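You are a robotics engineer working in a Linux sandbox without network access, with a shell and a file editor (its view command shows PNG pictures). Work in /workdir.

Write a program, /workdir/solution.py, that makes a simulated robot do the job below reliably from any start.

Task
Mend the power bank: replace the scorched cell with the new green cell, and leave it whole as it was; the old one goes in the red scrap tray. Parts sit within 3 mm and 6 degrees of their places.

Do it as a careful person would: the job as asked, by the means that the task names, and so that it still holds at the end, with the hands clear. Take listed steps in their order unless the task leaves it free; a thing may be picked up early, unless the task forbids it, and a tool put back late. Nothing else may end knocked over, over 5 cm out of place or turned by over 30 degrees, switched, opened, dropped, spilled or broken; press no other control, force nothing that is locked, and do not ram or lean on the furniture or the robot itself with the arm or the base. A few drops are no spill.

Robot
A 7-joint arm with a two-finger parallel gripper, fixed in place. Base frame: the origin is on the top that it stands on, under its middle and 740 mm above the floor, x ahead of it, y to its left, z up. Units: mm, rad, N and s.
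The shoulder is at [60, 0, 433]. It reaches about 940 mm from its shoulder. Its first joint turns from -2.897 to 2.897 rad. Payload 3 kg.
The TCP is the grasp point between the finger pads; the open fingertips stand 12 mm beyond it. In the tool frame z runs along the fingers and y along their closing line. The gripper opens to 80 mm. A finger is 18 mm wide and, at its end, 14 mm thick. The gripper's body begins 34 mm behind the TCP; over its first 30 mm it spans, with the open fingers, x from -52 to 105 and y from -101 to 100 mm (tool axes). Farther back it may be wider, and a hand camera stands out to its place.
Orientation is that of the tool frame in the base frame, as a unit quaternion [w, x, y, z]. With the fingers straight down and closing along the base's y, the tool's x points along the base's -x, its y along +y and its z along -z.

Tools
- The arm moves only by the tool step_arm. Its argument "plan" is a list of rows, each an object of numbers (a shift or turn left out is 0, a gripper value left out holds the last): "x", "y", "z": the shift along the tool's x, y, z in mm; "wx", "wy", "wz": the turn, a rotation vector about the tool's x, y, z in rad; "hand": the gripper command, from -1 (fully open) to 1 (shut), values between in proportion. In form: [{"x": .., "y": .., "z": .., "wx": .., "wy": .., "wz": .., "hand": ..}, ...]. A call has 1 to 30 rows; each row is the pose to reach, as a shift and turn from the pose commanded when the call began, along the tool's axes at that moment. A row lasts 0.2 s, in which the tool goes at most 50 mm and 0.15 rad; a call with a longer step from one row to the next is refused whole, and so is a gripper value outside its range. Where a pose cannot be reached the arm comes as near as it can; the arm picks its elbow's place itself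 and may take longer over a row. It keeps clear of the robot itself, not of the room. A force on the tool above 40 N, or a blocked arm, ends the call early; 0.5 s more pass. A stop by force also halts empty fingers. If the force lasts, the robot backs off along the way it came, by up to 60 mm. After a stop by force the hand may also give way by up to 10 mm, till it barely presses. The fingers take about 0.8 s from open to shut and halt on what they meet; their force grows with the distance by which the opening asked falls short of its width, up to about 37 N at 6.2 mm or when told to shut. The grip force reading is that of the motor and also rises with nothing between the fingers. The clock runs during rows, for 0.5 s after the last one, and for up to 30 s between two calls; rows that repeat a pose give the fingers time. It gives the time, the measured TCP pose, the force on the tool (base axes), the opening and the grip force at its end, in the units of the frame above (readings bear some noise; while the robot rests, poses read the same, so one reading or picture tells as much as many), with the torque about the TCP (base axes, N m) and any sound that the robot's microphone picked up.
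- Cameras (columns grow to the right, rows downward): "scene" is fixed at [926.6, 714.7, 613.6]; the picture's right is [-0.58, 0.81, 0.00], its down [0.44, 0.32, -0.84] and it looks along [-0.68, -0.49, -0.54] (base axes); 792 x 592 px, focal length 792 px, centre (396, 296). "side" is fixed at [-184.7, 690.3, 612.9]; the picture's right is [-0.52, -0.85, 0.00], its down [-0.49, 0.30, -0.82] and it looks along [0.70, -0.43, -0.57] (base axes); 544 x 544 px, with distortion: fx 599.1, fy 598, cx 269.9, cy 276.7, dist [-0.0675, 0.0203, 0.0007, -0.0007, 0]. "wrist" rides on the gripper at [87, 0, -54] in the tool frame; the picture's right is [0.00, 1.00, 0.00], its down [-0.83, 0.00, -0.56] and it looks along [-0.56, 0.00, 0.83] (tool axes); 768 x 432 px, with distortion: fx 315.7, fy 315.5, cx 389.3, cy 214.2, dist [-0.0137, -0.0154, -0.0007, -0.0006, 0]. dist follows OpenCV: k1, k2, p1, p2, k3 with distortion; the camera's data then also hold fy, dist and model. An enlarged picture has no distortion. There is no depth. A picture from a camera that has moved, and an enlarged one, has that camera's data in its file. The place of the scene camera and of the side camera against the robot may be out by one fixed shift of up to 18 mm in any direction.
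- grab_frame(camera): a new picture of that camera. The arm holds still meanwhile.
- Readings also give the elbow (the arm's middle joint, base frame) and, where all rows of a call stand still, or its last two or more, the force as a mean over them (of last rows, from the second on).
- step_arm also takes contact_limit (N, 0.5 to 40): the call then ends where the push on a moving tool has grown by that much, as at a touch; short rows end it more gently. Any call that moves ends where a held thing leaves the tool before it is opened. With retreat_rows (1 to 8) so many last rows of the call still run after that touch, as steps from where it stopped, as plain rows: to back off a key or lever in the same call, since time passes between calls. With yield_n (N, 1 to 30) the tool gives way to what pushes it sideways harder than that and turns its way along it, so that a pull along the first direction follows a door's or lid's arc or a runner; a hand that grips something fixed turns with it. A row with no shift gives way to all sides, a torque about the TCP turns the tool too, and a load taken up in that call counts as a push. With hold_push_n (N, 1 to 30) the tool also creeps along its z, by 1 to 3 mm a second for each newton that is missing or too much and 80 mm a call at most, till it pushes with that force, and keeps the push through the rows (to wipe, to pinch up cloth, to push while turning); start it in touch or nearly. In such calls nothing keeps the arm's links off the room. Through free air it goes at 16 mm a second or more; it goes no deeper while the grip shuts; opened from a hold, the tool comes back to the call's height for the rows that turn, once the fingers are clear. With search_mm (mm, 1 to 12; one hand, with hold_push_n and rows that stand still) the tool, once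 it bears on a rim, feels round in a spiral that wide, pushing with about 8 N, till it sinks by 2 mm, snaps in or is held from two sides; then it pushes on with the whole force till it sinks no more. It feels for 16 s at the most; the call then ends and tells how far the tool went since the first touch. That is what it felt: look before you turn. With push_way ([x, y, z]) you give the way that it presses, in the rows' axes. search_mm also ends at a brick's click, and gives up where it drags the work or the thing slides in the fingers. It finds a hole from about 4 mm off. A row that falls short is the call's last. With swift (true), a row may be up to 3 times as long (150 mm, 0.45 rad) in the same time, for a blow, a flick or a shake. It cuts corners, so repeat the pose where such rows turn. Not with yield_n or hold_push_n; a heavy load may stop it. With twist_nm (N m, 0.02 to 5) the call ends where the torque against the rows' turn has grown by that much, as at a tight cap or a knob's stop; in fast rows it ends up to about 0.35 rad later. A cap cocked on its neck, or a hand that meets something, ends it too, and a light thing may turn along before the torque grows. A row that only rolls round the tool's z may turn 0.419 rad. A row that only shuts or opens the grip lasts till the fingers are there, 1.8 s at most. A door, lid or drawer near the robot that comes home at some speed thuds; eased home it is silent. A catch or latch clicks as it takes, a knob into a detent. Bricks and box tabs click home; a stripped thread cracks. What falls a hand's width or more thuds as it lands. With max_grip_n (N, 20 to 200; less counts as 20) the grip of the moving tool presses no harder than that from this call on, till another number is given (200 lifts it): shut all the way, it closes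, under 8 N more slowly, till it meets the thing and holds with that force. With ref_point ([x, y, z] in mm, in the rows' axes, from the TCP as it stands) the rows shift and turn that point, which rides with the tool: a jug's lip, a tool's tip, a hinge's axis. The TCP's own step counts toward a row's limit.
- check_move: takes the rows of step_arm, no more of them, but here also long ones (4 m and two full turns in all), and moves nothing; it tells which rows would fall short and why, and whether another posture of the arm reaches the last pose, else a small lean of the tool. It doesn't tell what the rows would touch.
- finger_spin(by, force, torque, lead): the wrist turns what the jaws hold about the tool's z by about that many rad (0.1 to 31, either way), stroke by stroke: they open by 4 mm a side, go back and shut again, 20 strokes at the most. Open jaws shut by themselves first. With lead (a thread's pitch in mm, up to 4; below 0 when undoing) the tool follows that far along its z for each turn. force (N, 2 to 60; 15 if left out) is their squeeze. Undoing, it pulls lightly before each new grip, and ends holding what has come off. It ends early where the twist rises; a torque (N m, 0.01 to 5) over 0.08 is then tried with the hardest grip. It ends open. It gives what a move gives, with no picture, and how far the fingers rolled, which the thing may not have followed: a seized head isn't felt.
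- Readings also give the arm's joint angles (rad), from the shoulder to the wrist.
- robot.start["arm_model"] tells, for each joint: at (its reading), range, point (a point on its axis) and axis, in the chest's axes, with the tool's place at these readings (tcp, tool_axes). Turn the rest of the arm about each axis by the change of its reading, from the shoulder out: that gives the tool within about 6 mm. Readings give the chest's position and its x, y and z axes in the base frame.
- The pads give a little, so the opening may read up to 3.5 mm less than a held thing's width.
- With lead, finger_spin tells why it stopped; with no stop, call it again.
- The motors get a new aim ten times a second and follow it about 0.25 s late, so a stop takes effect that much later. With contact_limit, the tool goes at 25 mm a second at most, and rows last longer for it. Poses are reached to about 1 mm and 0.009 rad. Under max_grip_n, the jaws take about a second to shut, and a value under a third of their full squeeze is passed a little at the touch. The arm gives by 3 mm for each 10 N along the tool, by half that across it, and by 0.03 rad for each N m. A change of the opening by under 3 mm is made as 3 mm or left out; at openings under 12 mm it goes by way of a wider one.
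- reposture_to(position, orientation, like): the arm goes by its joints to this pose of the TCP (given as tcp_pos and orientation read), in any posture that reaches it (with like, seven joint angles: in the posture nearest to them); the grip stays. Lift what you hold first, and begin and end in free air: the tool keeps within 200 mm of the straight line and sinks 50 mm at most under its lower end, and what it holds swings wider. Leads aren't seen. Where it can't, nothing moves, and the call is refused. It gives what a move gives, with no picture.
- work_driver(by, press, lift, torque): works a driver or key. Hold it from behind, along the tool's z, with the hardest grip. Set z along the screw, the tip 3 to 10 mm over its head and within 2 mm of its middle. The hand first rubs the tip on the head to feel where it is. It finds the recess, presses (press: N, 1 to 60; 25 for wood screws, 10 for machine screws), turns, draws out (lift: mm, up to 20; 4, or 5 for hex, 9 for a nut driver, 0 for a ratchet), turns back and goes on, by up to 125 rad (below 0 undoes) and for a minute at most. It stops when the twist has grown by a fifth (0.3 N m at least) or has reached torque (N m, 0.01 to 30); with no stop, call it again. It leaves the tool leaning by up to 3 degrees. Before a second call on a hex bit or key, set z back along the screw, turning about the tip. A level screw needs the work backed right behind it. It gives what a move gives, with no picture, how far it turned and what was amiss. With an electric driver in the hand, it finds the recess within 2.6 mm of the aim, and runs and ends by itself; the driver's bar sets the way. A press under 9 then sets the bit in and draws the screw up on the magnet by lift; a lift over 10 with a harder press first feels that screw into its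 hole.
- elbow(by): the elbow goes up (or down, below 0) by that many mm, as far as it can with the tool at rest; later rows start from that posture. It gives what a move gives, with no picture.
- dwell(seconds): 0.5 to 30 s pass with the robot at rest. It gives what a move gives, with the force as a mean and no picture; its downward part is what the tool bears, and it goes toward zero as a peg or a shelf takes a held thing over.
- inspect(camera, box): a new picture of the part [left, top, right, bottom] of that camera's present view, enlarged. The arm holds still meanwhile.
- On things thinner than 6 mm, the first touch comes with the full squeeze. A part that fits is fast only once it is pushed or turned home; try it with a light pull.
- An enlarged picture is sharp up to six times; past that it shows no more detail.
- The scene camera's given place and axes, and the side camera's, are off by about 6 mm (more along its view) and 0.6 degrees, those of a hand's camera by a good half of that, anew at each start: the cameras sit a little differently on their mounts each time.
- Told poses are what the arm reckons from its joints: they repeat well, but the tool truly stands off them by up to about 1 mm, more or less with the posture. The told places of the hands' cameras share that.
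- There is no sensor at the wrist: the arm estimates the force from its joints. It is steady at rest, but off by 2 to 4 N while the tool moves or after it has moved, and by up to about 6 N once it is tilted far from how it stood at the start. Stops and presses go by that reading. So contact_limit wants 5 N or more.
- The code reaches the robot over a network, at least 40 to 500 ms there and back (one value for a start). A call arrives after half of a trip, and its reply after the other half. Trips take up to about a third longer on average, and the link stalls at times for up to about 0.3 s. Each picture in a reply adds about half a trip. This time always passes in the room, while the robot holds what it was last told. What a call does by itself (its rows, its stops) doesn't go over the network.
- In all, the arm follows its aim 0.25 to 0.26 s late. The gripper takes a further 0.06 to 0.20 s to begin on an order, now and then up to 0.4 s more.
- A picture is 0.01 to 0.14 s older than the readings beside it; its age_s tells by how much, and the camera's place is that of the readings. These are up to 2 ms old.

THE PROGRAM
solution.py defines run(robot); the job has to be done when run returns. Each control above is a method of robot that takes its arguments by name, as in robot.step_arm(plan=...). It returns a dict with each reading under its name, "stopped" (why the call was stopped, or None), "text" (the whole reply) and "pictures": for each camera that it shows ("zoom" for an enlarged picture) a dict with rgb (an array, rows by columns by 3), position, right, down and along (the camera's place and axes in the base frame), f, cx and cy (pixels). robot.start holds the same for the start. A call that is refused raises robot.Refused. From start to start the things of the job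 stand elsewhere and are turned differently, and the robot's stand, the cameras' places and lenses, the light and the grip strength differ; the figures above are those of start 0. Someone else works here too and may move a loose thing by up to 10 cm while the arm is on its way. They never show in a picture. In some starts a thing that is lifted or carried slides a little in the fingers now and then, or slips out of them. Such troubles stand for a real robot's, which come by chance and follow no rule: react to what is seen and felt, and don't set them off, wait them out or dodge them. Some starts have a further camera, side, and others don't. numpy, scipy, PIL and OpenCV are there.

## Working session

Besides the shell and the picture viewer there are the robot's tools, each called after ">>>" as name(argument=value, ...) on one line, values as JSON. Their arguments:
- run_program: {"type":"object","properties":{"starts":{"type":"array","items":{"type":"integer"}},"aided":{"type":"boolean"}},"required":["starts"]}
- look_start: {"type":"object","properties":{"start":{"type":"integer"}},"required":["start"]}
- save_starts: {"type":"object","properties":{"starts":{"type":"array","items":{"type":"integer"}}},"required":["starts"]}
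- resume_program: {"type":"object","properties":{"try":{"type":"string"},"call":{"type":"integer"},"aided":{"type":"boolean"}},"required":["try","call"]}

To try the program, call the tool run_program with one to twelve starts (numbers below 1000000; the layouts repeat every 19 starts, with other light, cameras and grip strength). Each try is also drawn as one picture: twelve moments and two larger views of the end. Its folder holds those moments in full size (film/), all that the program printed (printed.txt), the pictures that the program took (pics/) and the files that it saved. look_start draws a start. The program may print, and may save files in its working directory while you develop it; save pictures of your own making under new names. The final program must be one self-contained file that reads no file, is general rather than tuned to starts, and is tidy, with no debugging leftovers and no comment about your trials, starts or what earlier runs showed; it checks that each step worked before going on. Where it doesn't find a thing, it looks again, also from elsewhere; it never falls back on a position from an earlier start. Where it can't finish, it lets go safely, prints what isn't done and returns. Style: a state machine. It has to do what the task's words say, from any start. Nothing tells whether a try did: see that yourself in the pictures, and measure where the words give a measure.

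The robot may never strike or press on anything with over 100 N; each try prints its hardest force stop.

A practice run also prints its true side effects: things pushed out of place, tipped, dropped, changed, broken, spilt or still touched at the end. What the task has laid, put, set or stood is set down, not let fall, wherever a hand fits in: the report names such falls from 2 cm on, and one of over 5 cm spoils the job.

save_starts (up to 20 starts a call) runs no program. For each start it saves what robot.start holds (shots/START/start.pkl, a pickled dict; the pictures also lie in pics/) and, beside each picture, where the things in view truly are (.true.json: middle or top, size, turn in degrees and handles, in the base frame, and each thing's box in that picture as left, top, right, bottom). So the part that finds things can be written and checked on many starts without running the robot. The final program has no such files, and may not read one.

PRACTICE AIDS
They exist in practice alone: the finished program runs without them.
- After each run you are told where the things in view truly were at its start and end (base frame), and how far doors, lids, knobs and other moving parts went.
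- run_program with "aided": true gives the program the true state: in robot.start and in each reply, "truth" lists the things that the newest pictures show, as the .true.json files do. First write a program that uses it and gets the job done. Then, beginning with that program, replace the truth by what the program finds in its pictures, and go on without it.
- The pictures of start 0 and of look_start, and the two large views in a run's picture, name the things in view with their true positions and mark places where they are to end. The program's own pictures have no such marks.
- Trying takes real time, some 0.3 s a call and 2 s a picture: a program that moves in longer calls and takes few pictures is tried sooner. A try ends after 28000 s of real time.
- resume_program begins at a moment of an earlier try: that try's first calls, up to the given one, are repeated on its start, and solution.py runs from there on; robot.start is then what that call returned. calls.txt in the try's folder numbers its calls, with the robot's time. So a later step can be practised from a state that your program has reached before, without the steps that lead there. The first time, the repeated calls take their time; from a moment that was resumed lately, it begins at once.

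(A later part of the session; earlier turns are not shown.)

```bash
cd /workdir; grep -h "  cal \|offset" runs/018_*/log.txt; grep -A3 " track_bank" runs/018_start0/log.txt | grep fit | head -8;  echo; grep -A3 " track_bank" runs/018_start1/log.txt | grep fit | head -4; echo; head -24 runs/018_start2/log.txt | grep -v step | cut -c1-150; head -12 runs/018_start4/log.txt | cut -c1-150; sed -n '/draw_old/,/INSERT/p' runs/018_start3/log.txt | cut -c1-260 | grep -v "   step.*w [0-9.]* $" | head -70
```

```text
[25]   cal [-0.34  2.34 -2.2   0.51  3.67 -6.4 ] [475.59 280.46   0.04] 0.0070324063321239244 [0.91 1.   1.1 ]
[103]   offset [0.   1.23 0.32] side 15.55
[25]   cal [-2.2  -0.97  5.56 -5.   -1.07 -0.45] [ 497.03 -173.05   -0.69] -45.01181731687397 [1.   0.97 1.03]
[116]   offset [ 0.   -0.67  1.5 ] side 15.55
[63]   cal [ 5.02 -0.11 -3.21  5.93  2.13 -4.41] [425.12 278.57  -0.63] -0.059621016459946184 [0.95 0.98 1.08]
[140]   offset [ 0.   -1.05  1.91] side 15.55
[25]   cal [-1.34 -2.37 -4.57 -0.03 -1.28 -0.46] [473.92 180.77  -0.09] -0.08769081393139905 [0.94 1.   1.06]
[142]   offset [0.   0.8  0.14] side 15.55
[25]   cal [-2.59  3.1   5.28 -0.7  -2.01 -3.71] [476.06 280.73   1.43] 0.0805706313095823 [0.97 0.99 1.04]
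[107]   offset [ 0.    0.6  -0.52] side 15.55
[31]   fit not blue [31] [0.13, 0.94, 0.0, 0.0, 0.0, 0.65] sup 0.89
[32]   fit white [32] [-0.01, 0.44, 62.76, -0.18, 0.05, -0.02] sup 0.98
[58]   fit not blue [58] [0.09, 0.32, 0.0, 0.0, 0.0, 0.1] sup 1.00
[59]   fit orange [59, 55] [30.99, 0.27, 60.39, 0.15, 0.24, 0.23] sup 0.89
[86]   fit not blue [86] [0.27, 0.22, 0.0, 0.0, 0.0, -0.03] sup 1.00
[134]   fit not blue [134] [-0.14, 0.7, 0.0, 0.0, 0.0, 0.04] sup 0.99
[174]   fit not blue [174] [-0.14, 0.7, 0.0, 0.0, 0.0, 0.04] sup 0.00
[184]   fit not blue [184] [-0.14, 0.7, 0.0, 0.0, 0.0, 0.04] sup 0.00

[31]   fit not blue [31] [0.32, 0.17, 0.0, 0.0, 0.0, 0.01] sup 0.96
[32]   fit white [32] [-0.37, 0.28, 62.78, -0.08, -0.18, -0.04] sup 0.98
[66]   fit not blue [66] [0.32, -0.33, 0.0, 0.0, 0.0, -0.22] sup 0.00
[72]   fit not blue [72] [-0.04, -0.17, 0.0, 0.0, 0.0, -0.18] sup 1.00

[0] SURVEY
[4]    TRUTH {'green cell': ([214.0, 267.0, 15.0], -85.0, 0), 'power bank lid': ([425.0, 280.0, 49.0], -180.0, 0), 'clamped power bank': ([425.0, 280.
[4]   fit white [4] [429.94, 275.22, 60.84, 0.0, 0.0, -0.37] sup 1.00
[4]   fit white [4] [411.48, 275.31, 62.24, 0.0, 0.0, 179.6] sup 0.72
[4]   fit white [4] [445.3, 275.09, 62.24, 0.0, 0.0, -0.36] sup 0.49
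[8]   fit white [8] [429.83, 274.96, 61.17, 0.0, 0.0, -0.36] sup 1.00
[8]   fit white [8] [411.07, 274.99, 62.5, 0.0, 0.0, -0.36] sup 0.71
[8]   fit white [8] [442.25, 274.8, 62.51, 0.0, 0.0, -0.33] sup 0.53
[13]   fit white [13] [429.87, 274.86, 61.29, 0.0, 0.0, -0.39] sup 0.96
[13]   fit white [13] [411.65, 274.91, 62.47, 0.0, 0.0, -0.37] sup 0.54
[13] CALIBRATE
[0] SURVEY
[1]    step 2  t 1.1 [469.6, 123.2, 350.1] F [0.0, 0.2, -0.7] T [0.07, 0.04, -0.1] w 79.9 
[3]    step 13  t 5.1 [516.6, -160.2, 225.4] F [1.0, 1.1, 1.3] T [-0.24, -0.24, 0.2] w 79.9 
[4]    TRUTH {'green cell': ([303.0, -61.0, 15.0], 24.0, 0), 'power bank lid': ([499.0, -173.0, 49.0], 135.0, 0), 'clamped power bank': ([499.0, -173.
[5]    step 4  t 7.3 [516.1, -160.1, 350.2] F [0.6, 1.0, 0.5] T [-0.12, -0.09, 0.01] w 79.9 
[7]    step 6  t 9.8 [524.6, -163.6, 225.7] F [0.0, 0.0, 1.3] T [-0.09, -0.03, 0.06] w 79.9 
[9]    step 4  t 11.9 [524.1, -164.3, 350.3] F [0.6, 2.0, 0.7] T [-0.17, -0.1, -0.07] w 79.9 
[10]    step 12  t 15.1 [436.4, 217.8, 390.8] F [1.3, 1.5, 0.9] T [-0.19, 0.1, -0.09] w 79.9 
[12]    step 12  t 18.8 [437.6, -217.0, 389.8] F [0.1, 1.2, 0.1] T [-0.1, -0.14, 0.11] w 79.9 
[14]    step 21  t 24.4 [134.7, 429.1, 390.8] F [-0.6, 2.9, 0.7] T [-0.39, -0.02, -0.01] w 79.9 
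[16]    step 21  t 29.9 [413.1, -255.5, 389.5] F [-0.1, 1.5, 0.0] T [-0.15, -0.12, 0.06] w 79.9 
[17]    step 9  t 32.4 [136.1, -428.5, 389.9] F [0.2, 0.1, -0.4] T [0.04, -0.01, -0.01] w 79.9 
[87]  draw_old_cell
[87]  approach scorched cell
[89]   grip [-4.    3.48  8.62 -0.    3.08 -0.6 ] (17.0, 22.5, True)
[89]  track_bank
[90]   fit not blue [90] [-0.18, 0.3, 0.0, 0.0, 0.0, 0.08] sup 1.00
[93]    step 10 {'contact_limit': 5} t 136.4 [485.6, 204.0, 64.7] F [-0.2, 1.1, 0.1] T [-0.01, 0.09, -0.14] w 0.0 ["stopped in row 8: the force on the tool changed by as much as was asked; the commanded pose now lies on the row's line, as far along as the tool
[94]  grasp scorched cell
[105]    step 8  t 154.3 [485.6, 199.7, 66.1] F [0.9, 0.6, 1.6] T [0.01, 0.01, -0.21] w 0.0 ['stopped in row 8: the held thing left the tool; the commanded pose is now the measured one']
[105] SETBACK the scorched cell has left the fingers
[105]  back_off
[106] SCRAP_OLD_CELL
[106]  find scrap tray
[109]    TRUTH {'scrap tray': ([290.0, 265.0, 19.0], -180.0, 0)}
[109]   fit red [109] [-184.92, 84.47, 5.53, -0.23, -0.13, 0.01] sup 0.99
[109]  find scorched cell
[112]    TRUTH {'scorched cell': ([491.0, 195.0, 45.0], -180.0, 30)}
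[112]   fit brown [112] [15.83, 14.94, 46.06, 0.32, 1.02, -0.02] sup 0.83
[112]  take scorched cell
[112]  find scorched cell
[115]   fit brown [115] [16.2, 15.18, 45.97, 0.32, 1.1, 0.03] sup 0.79
[115]  approach scorched cell
[115] SETBACK there is no way to grip the scorched cell
[115]  back_off
[115] SCRAP_OLD_CELL
[115]  find scrap tray
[118]   fit red [118] [-185.26, 84.63, 5.47, -0.24, -0.21, 0.01] sup 0.99
[118]  find scorched cell
[121]   fit brown [121] [15.8, 15.13, 45.73, 0.0, 1.22, 0.09] sup 0.81
[121]  take scorched cell
[121]  find scorched cell
[124]   fit brown [124] [15.86, 15.05, 45.65, 0.0, 1.13, 0.07] sup 0.80
[124]  approach scorched cell
[124] SETBACK there is no way to grip the scorched cell
[124]  back_off
[124] SCRAP_OLD_CELL
[124]  find scrap tray
[127]   fit red [127] [-185.1, 84.47, 5.52, -0.41, -0.16, 0.01] sup 1.00
[127]  draw_old_cell
[127]  approach scorched cell
[129]   grip [-4.    3.48  8.62 -0.    3.08 -0.6 ] (17.0, 22.5, True)
[129]  track_bank
[130]   fit not blue [130] [-0.18, 0.25, 0.0, 0.0, 0.0, 0.07] sup 0.98
[132]    step 10 {'contact_limit': 5} t 189.8 [485.8, 204.3, 64.2] F [1.5, -0.4, 1.5] T [0.22, 0.15, -0.02] w 0.0 ["stopped in row 9: the force on the tool changed by as much as was asked; the commanded pose now lies on the row's line, as far along as the tool
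[133]  grasp scorched cell
[141]  measure_hold
[142]    TRUTH {'scorched cell': ([491.0, 195.0, 67.0], 180.0, 32)}
[142]   fit brown [142] [15.47, 15.11, 66.18, -0.15, 0.27, -0.34] sup 0.72
[142]   hold [-3.91  0.81  9.51] [-0.    0.39  0.18] shift 3.77
[142]   offset [0.   0.8  0.14] side 15.55
[144]  measure_hold
[145]    TRUTH {'scorched cell': ([290.0, 264.0, 53.0], -180.0, 55)}
[145]   fit brown [145] [-183.61, 83.93, 52.24, 0.23, 0.09, -0.1] sup 0.47
[145]   fit brown [145] [-183.63, 83.93, 52.25, 0.23, 0.09, -0.07] sup 0.48
[145]   fit brown [145] [-184.19, 83.91, 52.57, 0.16, 0.28, -0.06] sup 0.48
[145]   fit brown [145] [-183.07, 83.93, 51.93, 0.3, -0.08, -0.09] sup 0.46
[145]   hold [-5.42  1.02 10.55] [0.   0.09 0.39] shift 1.94
[145]  confirm scrap tray
[146]   fit red [146, 127] [-185.15, 84.75, 5.65, 0.45, 0.2, -0.01] sup 0.98
[146]  set_down
[149]    step 10 {'contact_limit': 5} t 216.7 [283.3, 264.3, 28.5] F [0.6, 0.2, 0.9] T [0.07, -0.05, -0.02] w 16.6 ["stopped in row 7: the force on the tool changed by as much as was asked; the commanded pose now lies on the row's line, as far along as the too
[152] INSERT_NEW_CELL
```

```bash
cd /workdir && ls && wc -l src/*.py devtail.py && cat build.sh && cat src/a_core.py src/b_shapes.py
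```

```text
__pycache__
build.sh
cal1.py
dev.py
devtail.py
ex1.py
ex10.py
ex11.py
ex2.py
ex3.py
ex4.py
ex5.py
ex6.py
ex7.py
ex8.py
ex9.py
geo.py
lib.py
mont.py
pics
runs
sf.py
shots
solution.py
src
start0
tmp
   82 src/a_core.py
   90 src/b_shapes.py
  250 src/c_vision.py
  176 src/d_arm.py
  200 src/e_bench.py
  534 src/f_job.py
   64 devtail.py
 1396 total
#!/bin/bash
cd /workdir; cat src/[a-y]_*.py > solution.py; [ "$1" = final ] || cat devtail.py >> solution.py; python3 -m py_compile solution.py && wc -l solution.py
"""Mend the power bank: swap its scorched cell for the new green one.

Lengths are in mm, angles in rad, forces in N. The bank frame has its origin
on the table under the middle of the lid, x away from the USB end and z up.
"""
import re
from collections import Counter, namedtuple
from contextlib import suppress

import cv2
import numpy as np
from scipy.spatial import ConvexHull
from scipy.spatial.transform import Rotation

UP = np.array([0.0, 0.0, 1.0])


# ---------------------------------------------------------------- rigid poses

class Pose:
    """A rigid transform. `a @ b` chains poses, `a @ points` moves points."""

    def __init__(self, p=(0, 0, 0), R=None):
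        self.p = np.array(p, float)
        self.R = np.eye(3) if R is None else np.array(R, float)

    @classmethod
    def of(cls, six):
        """The pose of a shift followed by a rotation vector."""
        return cls(six[:3], cv2.Rodrigues(np.array(six[3:6], float))[0])

    def __matmul__(self, other):
        if isinstance(other, Pose):
            return Pose(self.R @ other.p + self.p, self.R @ other.R)
        return np.asarray(other, float) @ self.R.T + self.p

    def __add__(self, shift):
        return Pose(self.p + shift, self.R)

    @property
    def inverse(self):
        return Pose(-self.R.T @ self.p, self.R.T)

    @property
    def six(self):
        return np.r_[self.p, Rotation.from_matrix(self.R).as_rotvec()]

    @property
    def yaw(self):
        return np.arctan2(self.R[1, 0], self.R[0, 0])

    @property
    def tilt(self):
        return np.arccos(np.clip(self.R[2, 2], -1, 1))

    def at_height(self, z):
        return Pose([self.p[0], self.p[1], z], self.R)


def turn(x=0.0, y=0.0, z=0.0):
    return Pose.of([0, 0, 0, x, y, z])


def flat(x, y, z, yaw=0.0):
    return Pose.of([x, y, z, 0, 0, yaw])


def wrap(angle, period=2 * np.pi):
    return (angle + period / 2) % period - period / 2


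def unit(v):
    return v / np.linalg.norm(v, axis=-1, keepdims=True)


def span(a, b):
    """The level distance between two points."""
    return float(np.hypot(a[0] - b[0], a[1] - b[1]))


HAND_DOWN = turn(y=np.pi)       # fingers down, the hand camera looking along +x
HALF_TURN = turn(z=np.pi)


# --------------------------------------------------------------------- shapes

class Solid:
    """A convex piece of a thing, and the colour by which its outline shows.

    A `faint` one shows only against the thing's other pieces.
    """

    def __init__(self, points, colour=None, faint=False):
        self.points = np.array(points, float)
        self.colour = colour
        self.faint = faint
        self.faces = np.unique(ConvexHull(self.points).equations.round(4), axis=0)

    def hides(self, eye, points):
        """Which sight lines from the eye to the points pass through it."""
        start = self.faces[:, :3] @ eye + self.faces[:, 3] + 0.25
        slope = (points - eye) @ self.faces[:, :3].T
        with np.errstate(divide="ignore", invalid="ignore"):
            cross = -start / slope
        enter = np.where(slope < 0, cross, 0).max(1)
        leave = np.where(slope >= 0, cross, 1).min(1)
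        return enter < np.minimum(leave, 1)


def ring(length, width, radius, z, steps=6):
    """Points round a level rectangle with rounded corners."""
    points = []
    for k, (sx, sy) in enumerate([(1, 1), (-1, 1), (-1, -1), (1, -1)]):
        for a in (k + np.linspace(0, 1, steps)) * np.pi / 2:
            points.append([sx * (length / 2 - radius) + radius * np.cos(a),
                           sy * (width / 2 - radius) + radius * np.sin(a), z])
    return points


def block(length, width, bottom, top, radius, bevel=0.0):
    """Points of a block with rounded corners and a rounded upper edge."""
    points = ring(length, width, radius, bottom)
    for a in np.linspace(0, np.pi / 2, 5 if bevel else 1):
        inset = bevel * (1 - np.cos(a))
        points += ring(length - 2 * inset, width - 2 * inset, max(radius - inset, 0.05),
                       top - bevel * (1 - np.sin(a)))
    return points


def rod(x0, x1, radius):
    """Points of a cylinder along x."""
    return [[x, radius * np.cos(a), radius * np.sin(a)]
            for x in (x0, x1) for a in np.arange(32) * np.pi / 16]


def cell_shape(colour):
    return [Solid(rod(-21.5, 31.8, 9.15), colour),
            Solid(rod(-31.1, -21.5, 9.22) + rod(-32, -31.1, 8.35), "red"),
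            Solid(rod(31.8, 32.6, 9.1), "not " + colour, faint=True)]


class Part:
    """A movable thing: its shape, and where it was last seen."""

    def __init__(self, name, shape, width=0.0):
        self.name = name
        self.shape = shape
        self.width = width              # between the fingers
        self.points = np.concatenate([solid.points for solid in shape])
        self.low, self.high = self.points.min(0), self.points.max(0)
        self.pose = None
        self.view = None                # the picture that the pose was taken from

    def resting(self, pose, level):
        """The pose shifted up or down till the part stands on the level."""
        return pose + UP * (level - (pose @ self.points)[:, 2].min())


# The lid and the strap have their origin in the middle of their top, a cell in
# its middle with the red plus end toward -x, the tray in the middle of its foot.
LID = [Solid(block(114, 59.1, -27.1, 0, 3.9, 2.2), "white")]
STRAP = [Solid(block(15.7, 47.7, -6, 0, 1.8, 0.5), "orange"),
         Solid(ring(10.4, 10.4, 5.2, -6, 9) + ring(10.4, 10.4, 5.2, -15.7, 9), "orange")]
TRAY = [Solid(ring(115.3, 70.5, 8.6, 24.3) + ring(112, 67, 5, 0), "red")]
MAT = 6.0                               # top of the blue board, in the bank frame
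VISE = [Solid(block(159.3, 89.5, MAT, 20.5, 5.6), "not blue"),
        Solid(block(118, 63, 21, 64, 3)), Solid(block(146, 40, 21, 35, 1))]
LID_HOME = Pose([0, 0, 63.0])
STRAP_HOME = Pose([31.3, 0, 60.5])
SEATS = [Pose([16.0, side * 15.55, 44.4]) for side in (1, -1)]
CLOSED_BANK = [VISE[0], Solid(LID_HOME @ LID[0].points, "white"),
               Solid(block(115, 60, 21, 35.5, 3)), VISE[2]]
```

```bash
cd /workdir && cat src/c_vision.py
```

```text
# --------------------------------------------------------------------- vision

class Eye:
    """What has been learnt about a camera: its misplacement and colour cast."""

    def __init__(self):
        self.error = Pose()
        self.gain = np.ones(3)


class Picture:
    """One picture, taken as that of a pinhole camera."""

    def __init__(self, data, eye, screens=()):
        self.eye = eye
        self.screens = screens      # solids in the way, each with its pose
        self.raw = cv2.GaussianBlur(data["rgb"].astype(np.float32), (0, 0), 0.8)
        self.size = np.array(self.raw.shape[1::-1])
        self.focal = float(data["f"])
        self.centre = np.array([data["cx"], data["cy"]], float)
        u, _, vt = np.linalg.svd(np.c_[data["right"], data["down"], data["along"]])
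        self.told = Pose(data["position"], u @ vt)
        self.rgb = self.raw * eye.gain.astype(np.float32)
        self.maps = {}

    @property
    def camera(self):
        return self.told @ self.eye.error

    def project(self, points, camera=None):
        local = (camera or self.camera).inverse @ points
        return self.centre + self.focal * local[..., :2] / np.maximum(local[..., 2:], 1)

    def on_level(self, pixels, z):
        """Where the sight lines of the pixels meet the level z."""
        xy = (np.asarray(pixels, float) - self.centre) / self.focal
        rays = np.concatenate([xy, np.ones_like(xy[..., :1])], -1) @ self.camera.R.T
        return self.camera.p + rays * (z - self.camera.p[2]) / np.minimum(rays[..., 2:], -1e-3)

    def colour(self, name):
        """A map that is near 1 on the named colour and near 0 off it."""
        if name.startswith("not "):
            return 1 - self.colour(name[4:])
        if name not in self.maps:
            total = self.rgb.sum(2) + 40
            r, g, b = (self.rgb[..., k] / total for k in range(3))
            self.maps[name] = np.clip(COLOURS[name](r, g, b, total), 0, 1).astype(np.float32)
        return self.maps[name]

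    def sample(self, image, pixels):
        pixels = np.atleast_2d(pixels).astype(np.float32)
        grid = pixels if pixels.ndim == 3 else pixels[None]
        values = cv2.remap(image, grid[..., 0], grid[..., 1], cv2.INTER_LINEAR,
                           borderMode=cv2.BORDER_REPLICATE)
        return values if pixels.ndim == 3 else values[0]

    def shows(self, points, own=()):
        """Which points are in the picture, and not behind the hand or its load."""
        pixels = self.project(points)
        seen = ((pixels >= 2) & (pixels < self.size - 3)).all(-1)
        for solid, pose in self.screens:
            if solid not in own:
                back = pose.inverse
                seen &= ~solid.hides(back @ self.camera.p, back @ points)
        return seen


COLOURS = {
    "blue": lambda r, g, b, total: (b - r) / 0.2,
    "green": lambda r, g, b, total: (g - np.maximum(r, b)) / 0.16,
    "red": lambda r, g, b, total: (r - g - np.maximum(g - b, 0)) / 0.25,
    "orange": lambda r, g, b, total: np.minimum(r - g, 1.5 * (g - b)) / 0.2,
    "brown": lambda r, g, b, total: np.minimum(r - b, 3 * (g - b)) / 0.2,
    "white": lambda r, g, b, total: np.log(total / 150) / 1.7 * np.clip(
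        1.3 - 6 * np.maximum(np.abs(r - b), np.abs(g - (r + b) / 2)), 0, 1),
}


def outline(picture, shape, pose, spacing=1.5):
    """Visible points of a shape's outline: (solid, own points, pixel normals)."""
    eye = pose.inverse @ picture.camera.p
    for solid in shape:
        if solid.colour is None:
            continue
        pixels = picture.project(pose @ solid.points).astype(np.float32)
        order = cv2.convexHull(pixels, returnPoints=False)[:, 0]
        order = np.r_[order, order[0]]
        corners = solid.points[order]
        along = np.r_[0, np.cumsum(np.linalg.norm(np.diff(corners, axis=0), axis=1) + 1e-6)]
        marks = np.arange(spacing / 2, along[-1], spacing)
        points = np.stack([np.interp(marks, along, corners[:, k]) for k in range(3)], 1)
        sides = np.diff(pixels[order], axis=0)[np.searchsorted(along, marks) - 1]
        normals = unit(sides[:, ::-1] * [1, -1] + 1e-9)
        seen = picture.shows(pose @ points, shape)
        others = [other for other in shape if other is not solid]
        for other in others:
            seen &= ~other.hides(eye, points)
        if solid.faint:
            seen &= np.any([other.hides(eye, 2 * points - eye) for other in others], 0)
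        if seen.any():
            yield solid, points[seen], normals[seen]


Edges = namedtuple("Edges", "picture points pixels normals scale found")
Fit = namedtuple("Fit", "pose support")


def find_edges(picture, shape, pose, reach):
    """Look across the outline, `reach` to each side, for where the colour ends."""
    for solid, points, normals in outline(picture, shape, pose):
        world = pose @ points
        scale = picture.focal / (picture.camera.inverse @ world)[:, 2]
        rows = np.arange(len(points))

        def across(image, middles, steps):
            return picture.sample(image, middles[:, None] + steps[:, None] * normals[:, None])

        count = np.ceil(reach * scale.mean()) + 1
        steps = np.arange(-count - 2, count + 3)
        values = across(picture.colour(solid.colour), picture.project(world), steps)
        drop = (values[:, :-4] + values[:, 1:-3] - values[:, 3:-1] - values[:, 4:]) / 2
        best = np.argmax(drop * (1 - 0.5 * (steps[2:-2] / count) ** 2), 1)
        found = drop[rows, best] > 0.1
        pixels = picture.project(world) + steps[best + 2, None] * normals

        # A colour map spreads into dark surroundings; the plain picture doesn't.
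        rgb = across(picture.rgb, pixels, np.arange(-4.0, 5.0))
        profile = np.einsum("nsc,nc->ns", rgb, rgb[:, :2].sum(1) - rgb[:, -2:].sum(1))
        slope = profile[:, :-2] - profile[:, 2:]
        best = 1 + np.argmax(slope[:, 1:-1], 1)
        a, b, c = (slope[rows, best + k] for k in (-1, 0, 1))
        shift = best - 3 + np.clip((a - c) / np.minimum(2 * (a - 2 * b + c), -1e-6), -1, 1)
        pixels += shift[:, None] * normals
        found &= ((pixels > 2) & (pixels < picture.size - 3)).all(1)
        yield Edges(picture, points, pixels, normals, scale, found)


def edge_errors(edges, pose):
    """How far each edge that was found lies off the outline."""
    return np.concatenate([np.zeros(0)] + [
        (((e.picture.project(pose @ e.points) - e.pixels) * e.normals).sum(1) / e.scale)[e.found]
        for e in edges])


def fit_shape(pictures, shape, guess, freedom, reach=6.0):
    """Fit a shape's outline to pictures.

    `freedom` tells how far the pose may be off the guess along and about its
    own axes; six more numbers do the same for the camera's error, which is then
    fitted along with it. The support is the share of the outline that is borne
    out, in the picture where that is least.
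    """
    free = np.flatnonzero(freedom)
    spread = np.array(freedom, float)[free]
    eye = pictures[0].eye
    error = eye.error

    def moved(v):
        change = np.zeros(12)
        change[free] = v * spread
        eye.error = error @ Pose.of(change[6:])
        return guess @ Pose.of(change[:6])

    v = np.zeros(len(free))
    for width in reach * np.array([1, 1, 0.6, 0.35, 0.2, 0, 0]):
        width = max(width, 1.0)
        edges = [e for p in pictures for e in find_edges(p, shape, moved(v), width)]
        for _ in range(3):
            errors = edge_errors(edges, moved(v))
            slopes = np.stack([edge_errors(edges, moved(v + 1e-3 * d)) - errors
                               for d in np.eye(len(v))], 1) / 1e-3
            weights = 1 / (errors ** 2 + (width / 4) ** 2) / (1 + (errors / width * 2) ** 4) / 4
            v -= np.linalg.solve(slopes.T @ (slopes * weights[:, None]) + np.eye(len(v)),
                                 slopes.T @ (errors * weights) + v)
    return Fit(moved(v), min(support(p, shape, moved(v)) for p in pictures))


def support(picture, shape, pose):
    """The share of the outline along which the picture has the right edge."""
    edges = list(find_edges(picture, shape, pose, 1.5))
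    total = sum(len(e.points) for e in edges)
    if total < 20:
        return 0.0
    slack = 0.45 + 1 / edges[0].scale.mean()
    return float((np.abs(edge_errors(edges, pose)) < slack).sum() / total)


class Plan:
    """A picture redrawn as seen from straight above, for things at one level."""

    def __init__(self, picture, frame, half_size, level, pitch):
        self.picture, self.frame, self.level, self.pitch = picture, frame, level, pitch
        self.corner = -np.array(half_size, float)
        xs, ys = np.meshgrid(*(np.arange(-half, half, pitch) for half in half_size))
        self.points = frame.at_height(level) @ np.dstack([xs, ys, 0 * xs])
        self.pixels = picture.project(self.points)
        self.valid = ((self.pixels >= 0) & (self.pixels <= picture.size - 1)).all(2)
        self.valid &= (picture.camera.inverse @ self.points)[..., 2] > 20

    def colour(self, name):
        return self.picture.sample(self.picture.colour(name), self.pixels) * self.valid

    def stamp(self, points, radius):
        """The footprint of level points, as a mask round the origin."""
        mask = np.zeros((2 * radius + 1, 2 * radius + 1), np.uint8)
        hull = cv2.convexHull(np.round((points[:, :2] / self.pitch + radius) * 8).astype(np.int32))
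        return cv2.fillConvexPoly(mask, hull, 1, shift=3).astype(np.float32)

    def spot(self, shape, allowed=True, count=3):
        """Likely level poses of a shape as (score, pose), the best first."""
        solids = [solid for solid in shape if solid.colour and not solid.faint]
        rim = max(2, int(round(8 / self.pitch)))
        extent = max(np.hypot(*solid.points[:, :2].T).max() for solid in solids)
        radius = int(extent / self.pitch) + rim + 1
        maps = {solid.colour: self.colour(solid.colour) for solid in solids}
        disc = cv2.getStructuringElement(cv2.MORPH_ELLIPSE, (2 * rim + 1, 2 * rim + 1))
        yaws = np.arange(0, np.pi * len(maps), np.pi / 18)
        scores = []
        for yaw in yaws:
            score = 0
            for name, image in maps.items():
                body = np.max([self.stamp(turn(z=yaw) @ solid.points, radius)
                               for solid in solids if solid.colour == name], 0)
                border = cv2.dilate(body, disc) - body
                weight = 1 if name == solids[0].colour else 0.25
                score += weight * cv2.filter2D(image, -1, body / body.sum() - border / border.sum(),
                                               borderType=cv2.BORDER_CONSTANT)
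            scores.append(score)
        best, which = np.max(scores, 0) * allowed, np.argmax(scores, 0)
        found = []
        for _ in range(count):
            peak = np.unravel_index(np.argmax(best), best.shape)
            if best[peak] < 0.25:
                break
            pose = flat(*self.points[peak], self.frame.yaw + yaws[which[peak]])
            found.append((float(best[peak]), pose))
            best[np.linalg.norm(self.points - self.points[peak], axis=2) < 0.45 * extent] = 0
        return found


def spot_closed_bank(picture):
    """Rough poses of white lids that have the blue board all round them."""
    plan = Plan(picture, flat(300, 0, 0), (650, 850), LID_HOME.p[2] - 8, 4.0)
    blue = (plan.colour("blue") > 0.4).astype(np.float32)
    surround = np.zeros((71, 71), np.float32)
    cv2.circle(surround, (35, 35), 29, 1.0, 10)
    allowed = cv2.filter2D(blue, -1, surround / surround.sum()) > 0.45
    return [pose.at_height(LID_HOME.p[2]) for _, pose in plan.spot(LID, allowed)]
```

```bash
cd /workdir && cat src/d_arm.py src/e_bench.py
```

```text
# ------------------------------------------------------------------------ arm

SHOULDER = np.array([60.0, 0.0])
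FINGERTIP = 12.0                        # beyond the TCP
WIDE_OPEN = 80.0


class Setback(Exception):
    """A step went wrong; the program looks again and tries anew."""


def heading(pose):
    """The level direction in which the hand camera looks."""
    return np.arctan2(-pose.R[1, 0], -pose.R[0, 0])


def polar(pose):
    """Distance and bearing from the shoulder, and the last joint's rough turn."""
    x, y = pose.p[:2] - SHOULDER
    bearing = np.arctan2(y, x)
    return np.array([np.hypot(x, y), bearing, wrap(heading(pose) - bearing - np.pi / 4)])


def leg(start, end, stride, swing):
    """Poses from start to end, round the shoulder and within the wrist's range."""
    a, b = polar(start), polar(end)
    spin = (b - a)[1:].sum()
    lean = (Pose(R=start.R).inverse @ turn(z=-spin) @ Pose(R=end.R)).six[3:]
    length = np.linalg.norm([b[0] - a[0], (b[1] - a[1]) * max(a[0], b[0]), end.p[2] - start.p[2]])
    count = int(np.ceil(max(length / stride, (abs(spin) + np.linalg.norm(lean)) / swing, 1)))
    poses = []
    for t in np.arange(1, count + 1) / count:
        radius, bearing, _ = a + t * (b - a)
        xy = SHOULDER + radius * np.array([np.cos(bearing), np.sin(bearing)])
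        R = turn(z=t * spin).R @ start.R @ turn(*(t * lean)).R
        poses.append(Pose([*xy, start.p[2] + t * (end.p[2] - start.p[2])], R))
    return poses


def finger_points(opening, side):
    """Points on one finger, in the tool frame."""
    return np.array([[x * min(9, 17 - z), side * (opening / 2 + t * (14 + 0.4 * max(-z, 0))), z]
                     for z in (FINGERTIP, 8, 3, -3, -10, -18, -26, -34)
                     for x in (-1, 0, 1) for t in (0, 0.5, 1)])


HAND_BODY = np.array(
    [[x, y, -34] for x in np.linspace(-52, 105, 9) for y in np.linspace(-102, 102, 11)]
    + [[x, y, z] for x in (-52, 25, 105) for y in (-102, 0, 102) for z in (-70, -105)]
    + [[80 * np.cos(a), 80 * np.sin(a), z] for a in np.arange(8) * np.pi / 4 for z in (-170, -260)])


class Arm:
    """Moves the arm to absolute poses, and takes the hand camera's pictures."""

    def __init__(self, robot):
        self.robot = robot
        self.reading = robot.start
        self.aim = self.pose            # the commanded pose, which rows start from
        self.opening = float(robot.start["grip_width"])
        self.eye = Eye()
        self.lens = Picture(robot.start["pictures"]["wrist"], self.eye)
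        self.mount = self.pose.inverse @ self.lens.told
        self.offset = np.zeros(3)       # the true grasp point, in the tool frame
        self.load = None                # the part in the fingers
        self.hold = None                # its pose in the tool frame
        self.heard = set()

    @property
    def pose(self):
        quaternion = np.roll(self.reading["orientation"], -1)
        return Pose(self.reading["tcp_pos"], Rotation.from_quat(quaternion).as_matrix())

    @property
    def width(self):
        return float(self.reading["grip_width"])

    def rows(self, poses):
        back = self.aim.inverse
        return [dict(zip(("x", "y", "z", "wx", "wy", "wz"), map(float, (back @ pose).six)))
                for pose in poses]

    def send(self, plan, **options):
        self.reading = self.robot.step_arm(plan=plan, **options)
        self.heard.update(word for line in self.reading["text"].splitlines()
                          if line.startswith("heard") for word in re.findall(r"\w+", line))

    def step(self, poses, **options):
        """Run one call of rows. Tells whether it ended at a touch."""
        self.send(self.rows(poses), **options)
        stopped, pose = self.reading["stopped"], self.pose
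        miss = (poses[-1].inverse @ pose).six
        if stopped or "out of reach" in self.reading["text"]:
            self.aim = pose
        elif np.linalg.norm(miss[:3]) > 1.5 or np.linalg.norm(miss[3:]) > 0.015:
            self.aim = poses[-1] if options else pose
        else:
            self.aim = poses[-1] @ Pose.of(0.3 * miss)
        if self.load and abs(self.width - self.load.width) > 6:
            part, self.load = self.load, None
            part.pose, part.view = pose @ self.hold, None
            raise Setback(f"the {part.name} has left the fingers")
        if stopped and "contact_limit" not in options:
            raise Setback(f"the arm was stopped: {stopped}")
        if "out of reach" in self.reading["text"] and np.linalg.norm(miss[:3]) > 3:
            raise Setback("a pose is out of reach")
        return bool(stopped)

    def follow(self, *waypoints):
        """Go through free air, more gently with a load."""
        stride, swing = (25, 0.1) if self.load else (42, 0.14)
        poses = [self.aim]
        for waypoint in waypoints:
            poses += leg(poses[-1], waypoint, stride, swing) + [waypoint]
        for first in range(1, len(poses), 21):
            self.step(poses[first:first + 21])

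    def can_follow(self, waypoints):
        poses = [self.aim]
        for waypoint in waypoints:
            poses += leg(poses[-1], waypoint, 150, 0.6)
        try:
            reply = self.robot.check_move(plan=self.rows(poses[1:]))
        except self.robot.Refused:
            return False
        return "short" not in reply["text"]

    def feel(self, shift, force, stride=1.5):
        """Move straight by the shift till a touch. Tells whether there was one."""
        count = int(min(np.ceil(np.linalg.norm(shift) / stride), 30))
        poses = [self.aim + np.multiply(shift, k / count) for k in range(1, count + 1)]
        return self.step(poses, contact_limit=force)

    def settle(self, goal, tolerance=0.3):
        """Go to a nearby pose, and correct what the readings show to be off."""
        self.follow(goal)
        for _ in range(4):
            miss = goal.p - self.pose.p
            if np.abs(miss).max() <= tolerance:
                return
            self.step([self.aim + miss * 0.9])

    def jaws(self, opening):
        if abs(opening - self.opening) > 0.1:
            self.send([{"hand": float(1 - 2 * opening / WIDE_OPEN)}])
            self.opening = opening

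    def release(self, opening):
        part, self.load = self.load, None
        part.pose, part.view = self.pose @ self.hold, None
        self.jaws(opening)

    def look(self, points=None):
        """A picture of the hand camera, enlarged round the points if given."""
        size = self.lens.size
        low, high = np.zeros(2), size
        if points is not None:
            pixels = self.lens.project(points, self.pose @ self.mount @ self.eye.error)
            low, high = np.clip(pixels.min(0), 0, size), np.clip(pixels.max(0), 0, size)
        half = size * np.clip(((high - low + 12) / size).max(), 1 / 5, 1) / 2
        middle = np.clip((low + high) / 2, half, size - half)
        box = [int(round(edge)) for edge in (*(middle - half), *(middle + half))]
        data = self.robot.inspect(camera="wrist", box=box)["pictures"]["zoom"]
        hand = self.pose @ Pose(self.offset)
        screens = [(Solid(finger_points(self.width + 1, side)), hand) for side in (1, -1)]
        if self.load:
            screens += [(solid, self.pose @ self.hold) for solid in self.load.shape]
        return Picture(data, self.eye, screens)

    def vantage(self, target, distance, yaw, pitch):
        """The tool pose from which the hand camera looks straight at the target."""
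        tool = turn(z=yaw) @ HAND_DOWN @ turn(y=pitch)
        camera = tool @ self.mount
        return tool + (target - distance * camera.R[:, 2] - camera.p)


# ------------------------------------------------------------------ the bench

Box = namedtuple("Box", "frame low high")
Grip = namedtuple("Grip", "pose width opening final")   # final: fit for assembly

BOARD = Box(Pose(), (-260, -165, 0), (260, 135, MAT))
FIXTURES = (
    [Box(Pose([x, y, 0]), (-4, -14, 0), (4, 14, 15)) for x in (-192, -148.5) for y in (9.5, -46.5, -102.5)]
    + [Box(Pose([165.5, y, 0]), (-6, -6, 0), (6, 6, 18)) for y in (-96, -63)])
LEAFLET_ZONE = Box(Pose([0, -172, 0]) @ turn(x=0.38), (-340, -300, -50), (340, 0, 300))
VISE_BOXES = [Box(Pose(), (-80, -45, 0), (80, 45, 20)), Box(Pose(), (-73, -18, 0), (73, 18, 34)),
              Box(Pose(), (-57, -30, 0), (57, 30, 50)), Box(Pose(), (-17, -25, 0), (49, 25, 54))]
TRAY_WALLS = [Box(Pose(), (x0, y0, 0), (x1, y1, 26)) for x0, x1, y0, y1 in
              [(-58, -53, -35, 35), (53, 58, -35, 35), (-58, 58, -35, -31), (-58, 58, 31, 35)]]
TRAY_FLOOR = 4.0
TRAVEL_FLOOR = 40.0                     # above whatever may lie on the board


def placed(boxes, pose):
    return [box._replace(frame=pose @ box.frame) for box in boxes]


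def clearance(points, boxes):
    """The least distance of the points from the boxes, negative inside one."""
    least = np.inf
    for box in boxes:
        local = box.frame.inverse @ points
        outside = np.maximum(box.low - local, local - box.high)
        distance = np.linalg.norm(np.maximum(outside, 0), axis=1) + np.minimum(outside.max(1), 0)
        least = min(least, distance.min())
    return least


def box_points(low, high, spacing=10.0):
    axes = [np.linspace(a, b, int((b - a) / spacing) + 2) for a, b in zip(low, high)]
    return np.stack(np.meshgrid(*axes), -1).reshape(-1, 3)


def both_fingers(opening):
    return np.r_[finger_points(opening, 1), finger_points(opening, -1)]


def rolled_up(pose, up=UP):
    """The pose turned about its own x till its z is nearest to `up`."""
    y = unit(np.cross(up, pose.R[:, 0]))
    return Pose(pose.p, np.c_[pose.R[:, 0], y, np.cross(pose.R[:, 0], y)])


def either_way(pose, width, opening, final=True):
    """A grip from above at the pose, with the camera toward either end."""
    return [Grip(pose @ HAND_DOWN @ way, width, opening, final) for way in (Pose(), HALF_TURN)]


LID_GRIPS = either_way(Pose([0, 0, -10]), 58.6, 74)
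STRAP_GRIPS = either_way(Pose([0, 0, 3.6]), 47.0, 60)

# A finger is thicker than the gap between the cells, so in the bank a cell is
# held with the hand leaning outward and the tips just past the cell's middle.
CELL_RADIUS = 9.2
CELL_WIDTH = 17.0
BAY_LEAN = np.radians(22)
BAY_OPENING = 22.5
BAY_DEPTH = 2.7
BAY_GRIP_X = -4.0                       # between the clips and the strap's post
LOOSE_DEPTH = 5.0


def bay_grips(side):
    return either_way(turn(x=-side * BAY_LEAN) @ Pose([BAY_GRIP_X, 0, FINGERTIP - BAY_DEPTH]),
                      CELL_WIDTH, BAY_OPENING)


def loose_cell_grips():
    """Grips of a lying cell, the best first. The last ones only serve to shift it."""
    grips = []
    for roll, opening in [(0, 32), (0, 25), (0.12, 25), (-0.12, 25), (0.21, 24), (-0.21, 24)]:
        depth = LOOSE_DEPTH - 12 * abs(roll)
        for x in (BAY_GRIP_X, 1, -9):
            grips += either_way(turn(x=roll) @ Pose([x, 0, FINGERTIP - depth]), CELL_WIDTH, opening)
    for pitch in (0, 0.35, -0.35):
        for x in (0, 11, -11, 20, -20):
            grips += either_way(Pose([x, 0, 0]) @ turn(y=pitch) @ Pose([0, 0, FINGERTIP - 4]),
                                CELL_WIDTH, 26, False)
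        grips += either_way(turn(z=np.pi / 2) @ turn(y=pitch) @ Pose([0, 0, FINGERTIP - 5]),
                            64.0, 76, False)
    return grips


class Bench:
    """Where things are, and which ways and places are free."""

    def __init__(self, arm):
        self.arm = arm
        self.board = None
        self.bank = None
        self.lid = Part("lid", LID)
        self.strap = Part("strap", STRAP)
        self.old = Part("scorched cell", cell_shape("brown"))
        self.new = Part("new cell", cell_shape("green"))
        self.tray = Part("scrap tray", TRAY)

    def obstacles(self, skip=None, bank=True):
        """Boxes round all that is known, but for the part to skip and the load."""
        if self.board is None:
            return []
        boxes = placed(FIXTURES + [LEAFLET_ZONE], self.board)
        if bank:
            boxes += placed(VISE_BOXES, self.bank)
        for part in (self.lid, self.strap, self.old, self.new, self.tray):
            if part.pose is not None and part not in (skip, self.arm.load):
                own = TRAY_WALLS if part is self.tray else [Box(Pose(), part.low, part.high)]
                boxes += placed(own, part.pose)
        return boxes

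    def over_bank(self, part):
        """Whether any of the part lies on the vise."""
        outline = (self.bank.inverse @ part.pose) @ box_points(part.low, part.high)
        return clearance(outline * [1, 1, 0], VISE_BOXES[:1]) < 2

    def hand_points(self):
        points = [HAND_BODY, both_fingers(self.arm.width)]
        if self.arm.load:
            points.append(self.arm.hold @ box_points(self.arm.load.low, self.arm.load.high))
        return np.concatenate(points)

    def room_for_hand(self, tool, opening, boxes):
        """The least gap round the fingers and the hand at this tool pose."""
        fingers = tool @ both_fingers(opening)
        above_mat = fingers[:, 2].min() - self.bank.p[2] - MAT
        return min(clearance(fingers, boxes), clearance(tool @ HAND_BODY, boxes), above_mat + 1)

    def route(self, goal, *then):
        """The lowest free way to the goal from which the arm can go on, or None."""
        if abs(polar(goal)[2]) > np.radians(155):
            return None
        start, hand, boxes = self.arm.aim, self.hand_points(), self.obstacles()
        checks = 0
        for height in np.arange(min(start.p[2], goal.p[2]), 420, 8):
            a = start.at_height(max(start.p[2], height))
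            for b in [goal, goal.at_height(height)] if height > goal.p[2] else [goal]:
                swept = np.concatenate([pose @ hand for pose in [a] + leg(a, b, 15, 0.15)])
                if swept[:, 2].min() < TRAVEL_FLOOR or clearance(swept, boxes) < 7:
                    continue
                way = ([a] if height > start.p[2] else []) + ([goal] if b is goal else [b, goal])
                if self.arm.can_follow(way + list(then)):
                    return way
                checks += 1
                if checks > 1:
                    return None
        return None

    def go(self, goal):
        way = self.route(goal)
        if way is None:
            raise Setback("there is no free way")
        self.arm.follow(*way)

    def view(self, target, distance, yaw=None, pitch=0.5):
        """Bring the hand camera over the target, as near to the wish as it can be."""
        yaw = heading(self.arm.aim) if yaw is None else yaw
        hand, boxes, options = self.hand_points(), self.obstacles(), []
        for swing in np.arange(-5, 7) * np.pi / 6:
            for lean in (0, -0.25, 0.25, -0.5):
                for farther in (0, 50):
                    pose = self.arm.vantage(target, distance + farther, yaw + swing, pitch + lean)
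                    radius, _, twist = polar(pose @ Pose([0, 0, -210]))
                    cost = abs(swing) + 4 * abs(lean) + farther / 40 + 3 * max(abs(twist) - 2.1, 0)
                    options.append((cost + max(290 - radius, 0) / 25, pose))
        for _, pose in sorted(options, key=lambda option: option[0])[:30]:
            points = pose @ hand
            if points[:, 2].min() > TRAVEL_FLOOR and clearance(points, boxes) > 15:
                way = self.route(pose)
                if way:
                    return self.arm.follow(*way)
        raise Setback("there is no place to look from")

    def free_places(self, part, stance):
        """Poses in which the held part can be set down on the board, the best first.

        `stance` is the part's turn; only its yaw is changed.
        """
        boxes, hold = self.obstacles(), self.arm.hold.inverse
        if part is not self.new and self.new.pose is not None:
            boxes.append(Box(self.new.pose, (-50, -35, -9), (50, 35, 9)))
        stance = part.resting(Pose(R=stance.R), self.bank.p[2] + MAT)
        outline = box_points(part.low, part.high, 12)
        body = np.r_[outline, hold @ both_fingers(min(part.width + 14, WIDE_OPEN))]
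        spots = [self.board @ [x, y, 0] for x in range(-220, 221, 15) for y in range(-125, 111, 15)]
        spots.sort(key=lambda spot: span(spot, self.bank.p) + 0.3 * span(spot, self.arm.aim.p))
        for gap in (25, 10):
            for yaw in (0, np.pi / 2, -np.pi / 2):
                for spot in spots:
                    pose = flat(spot[0], spot[1], 0, self.bank.yaw + yaw) @ stance
                    on_board = np.abs((self.board.inverse @ pose) @ outline - [0, -15, 0])[:, :2]
                    if ((on_board < [252, 142]).all() and polar(pose)[0] > 280
                            and clearance(pose @ body, boxes) > gap
                            and clearance(pose @ hold @ HAND_BODY, boxes) > gap / 3):
                        yield pose
```

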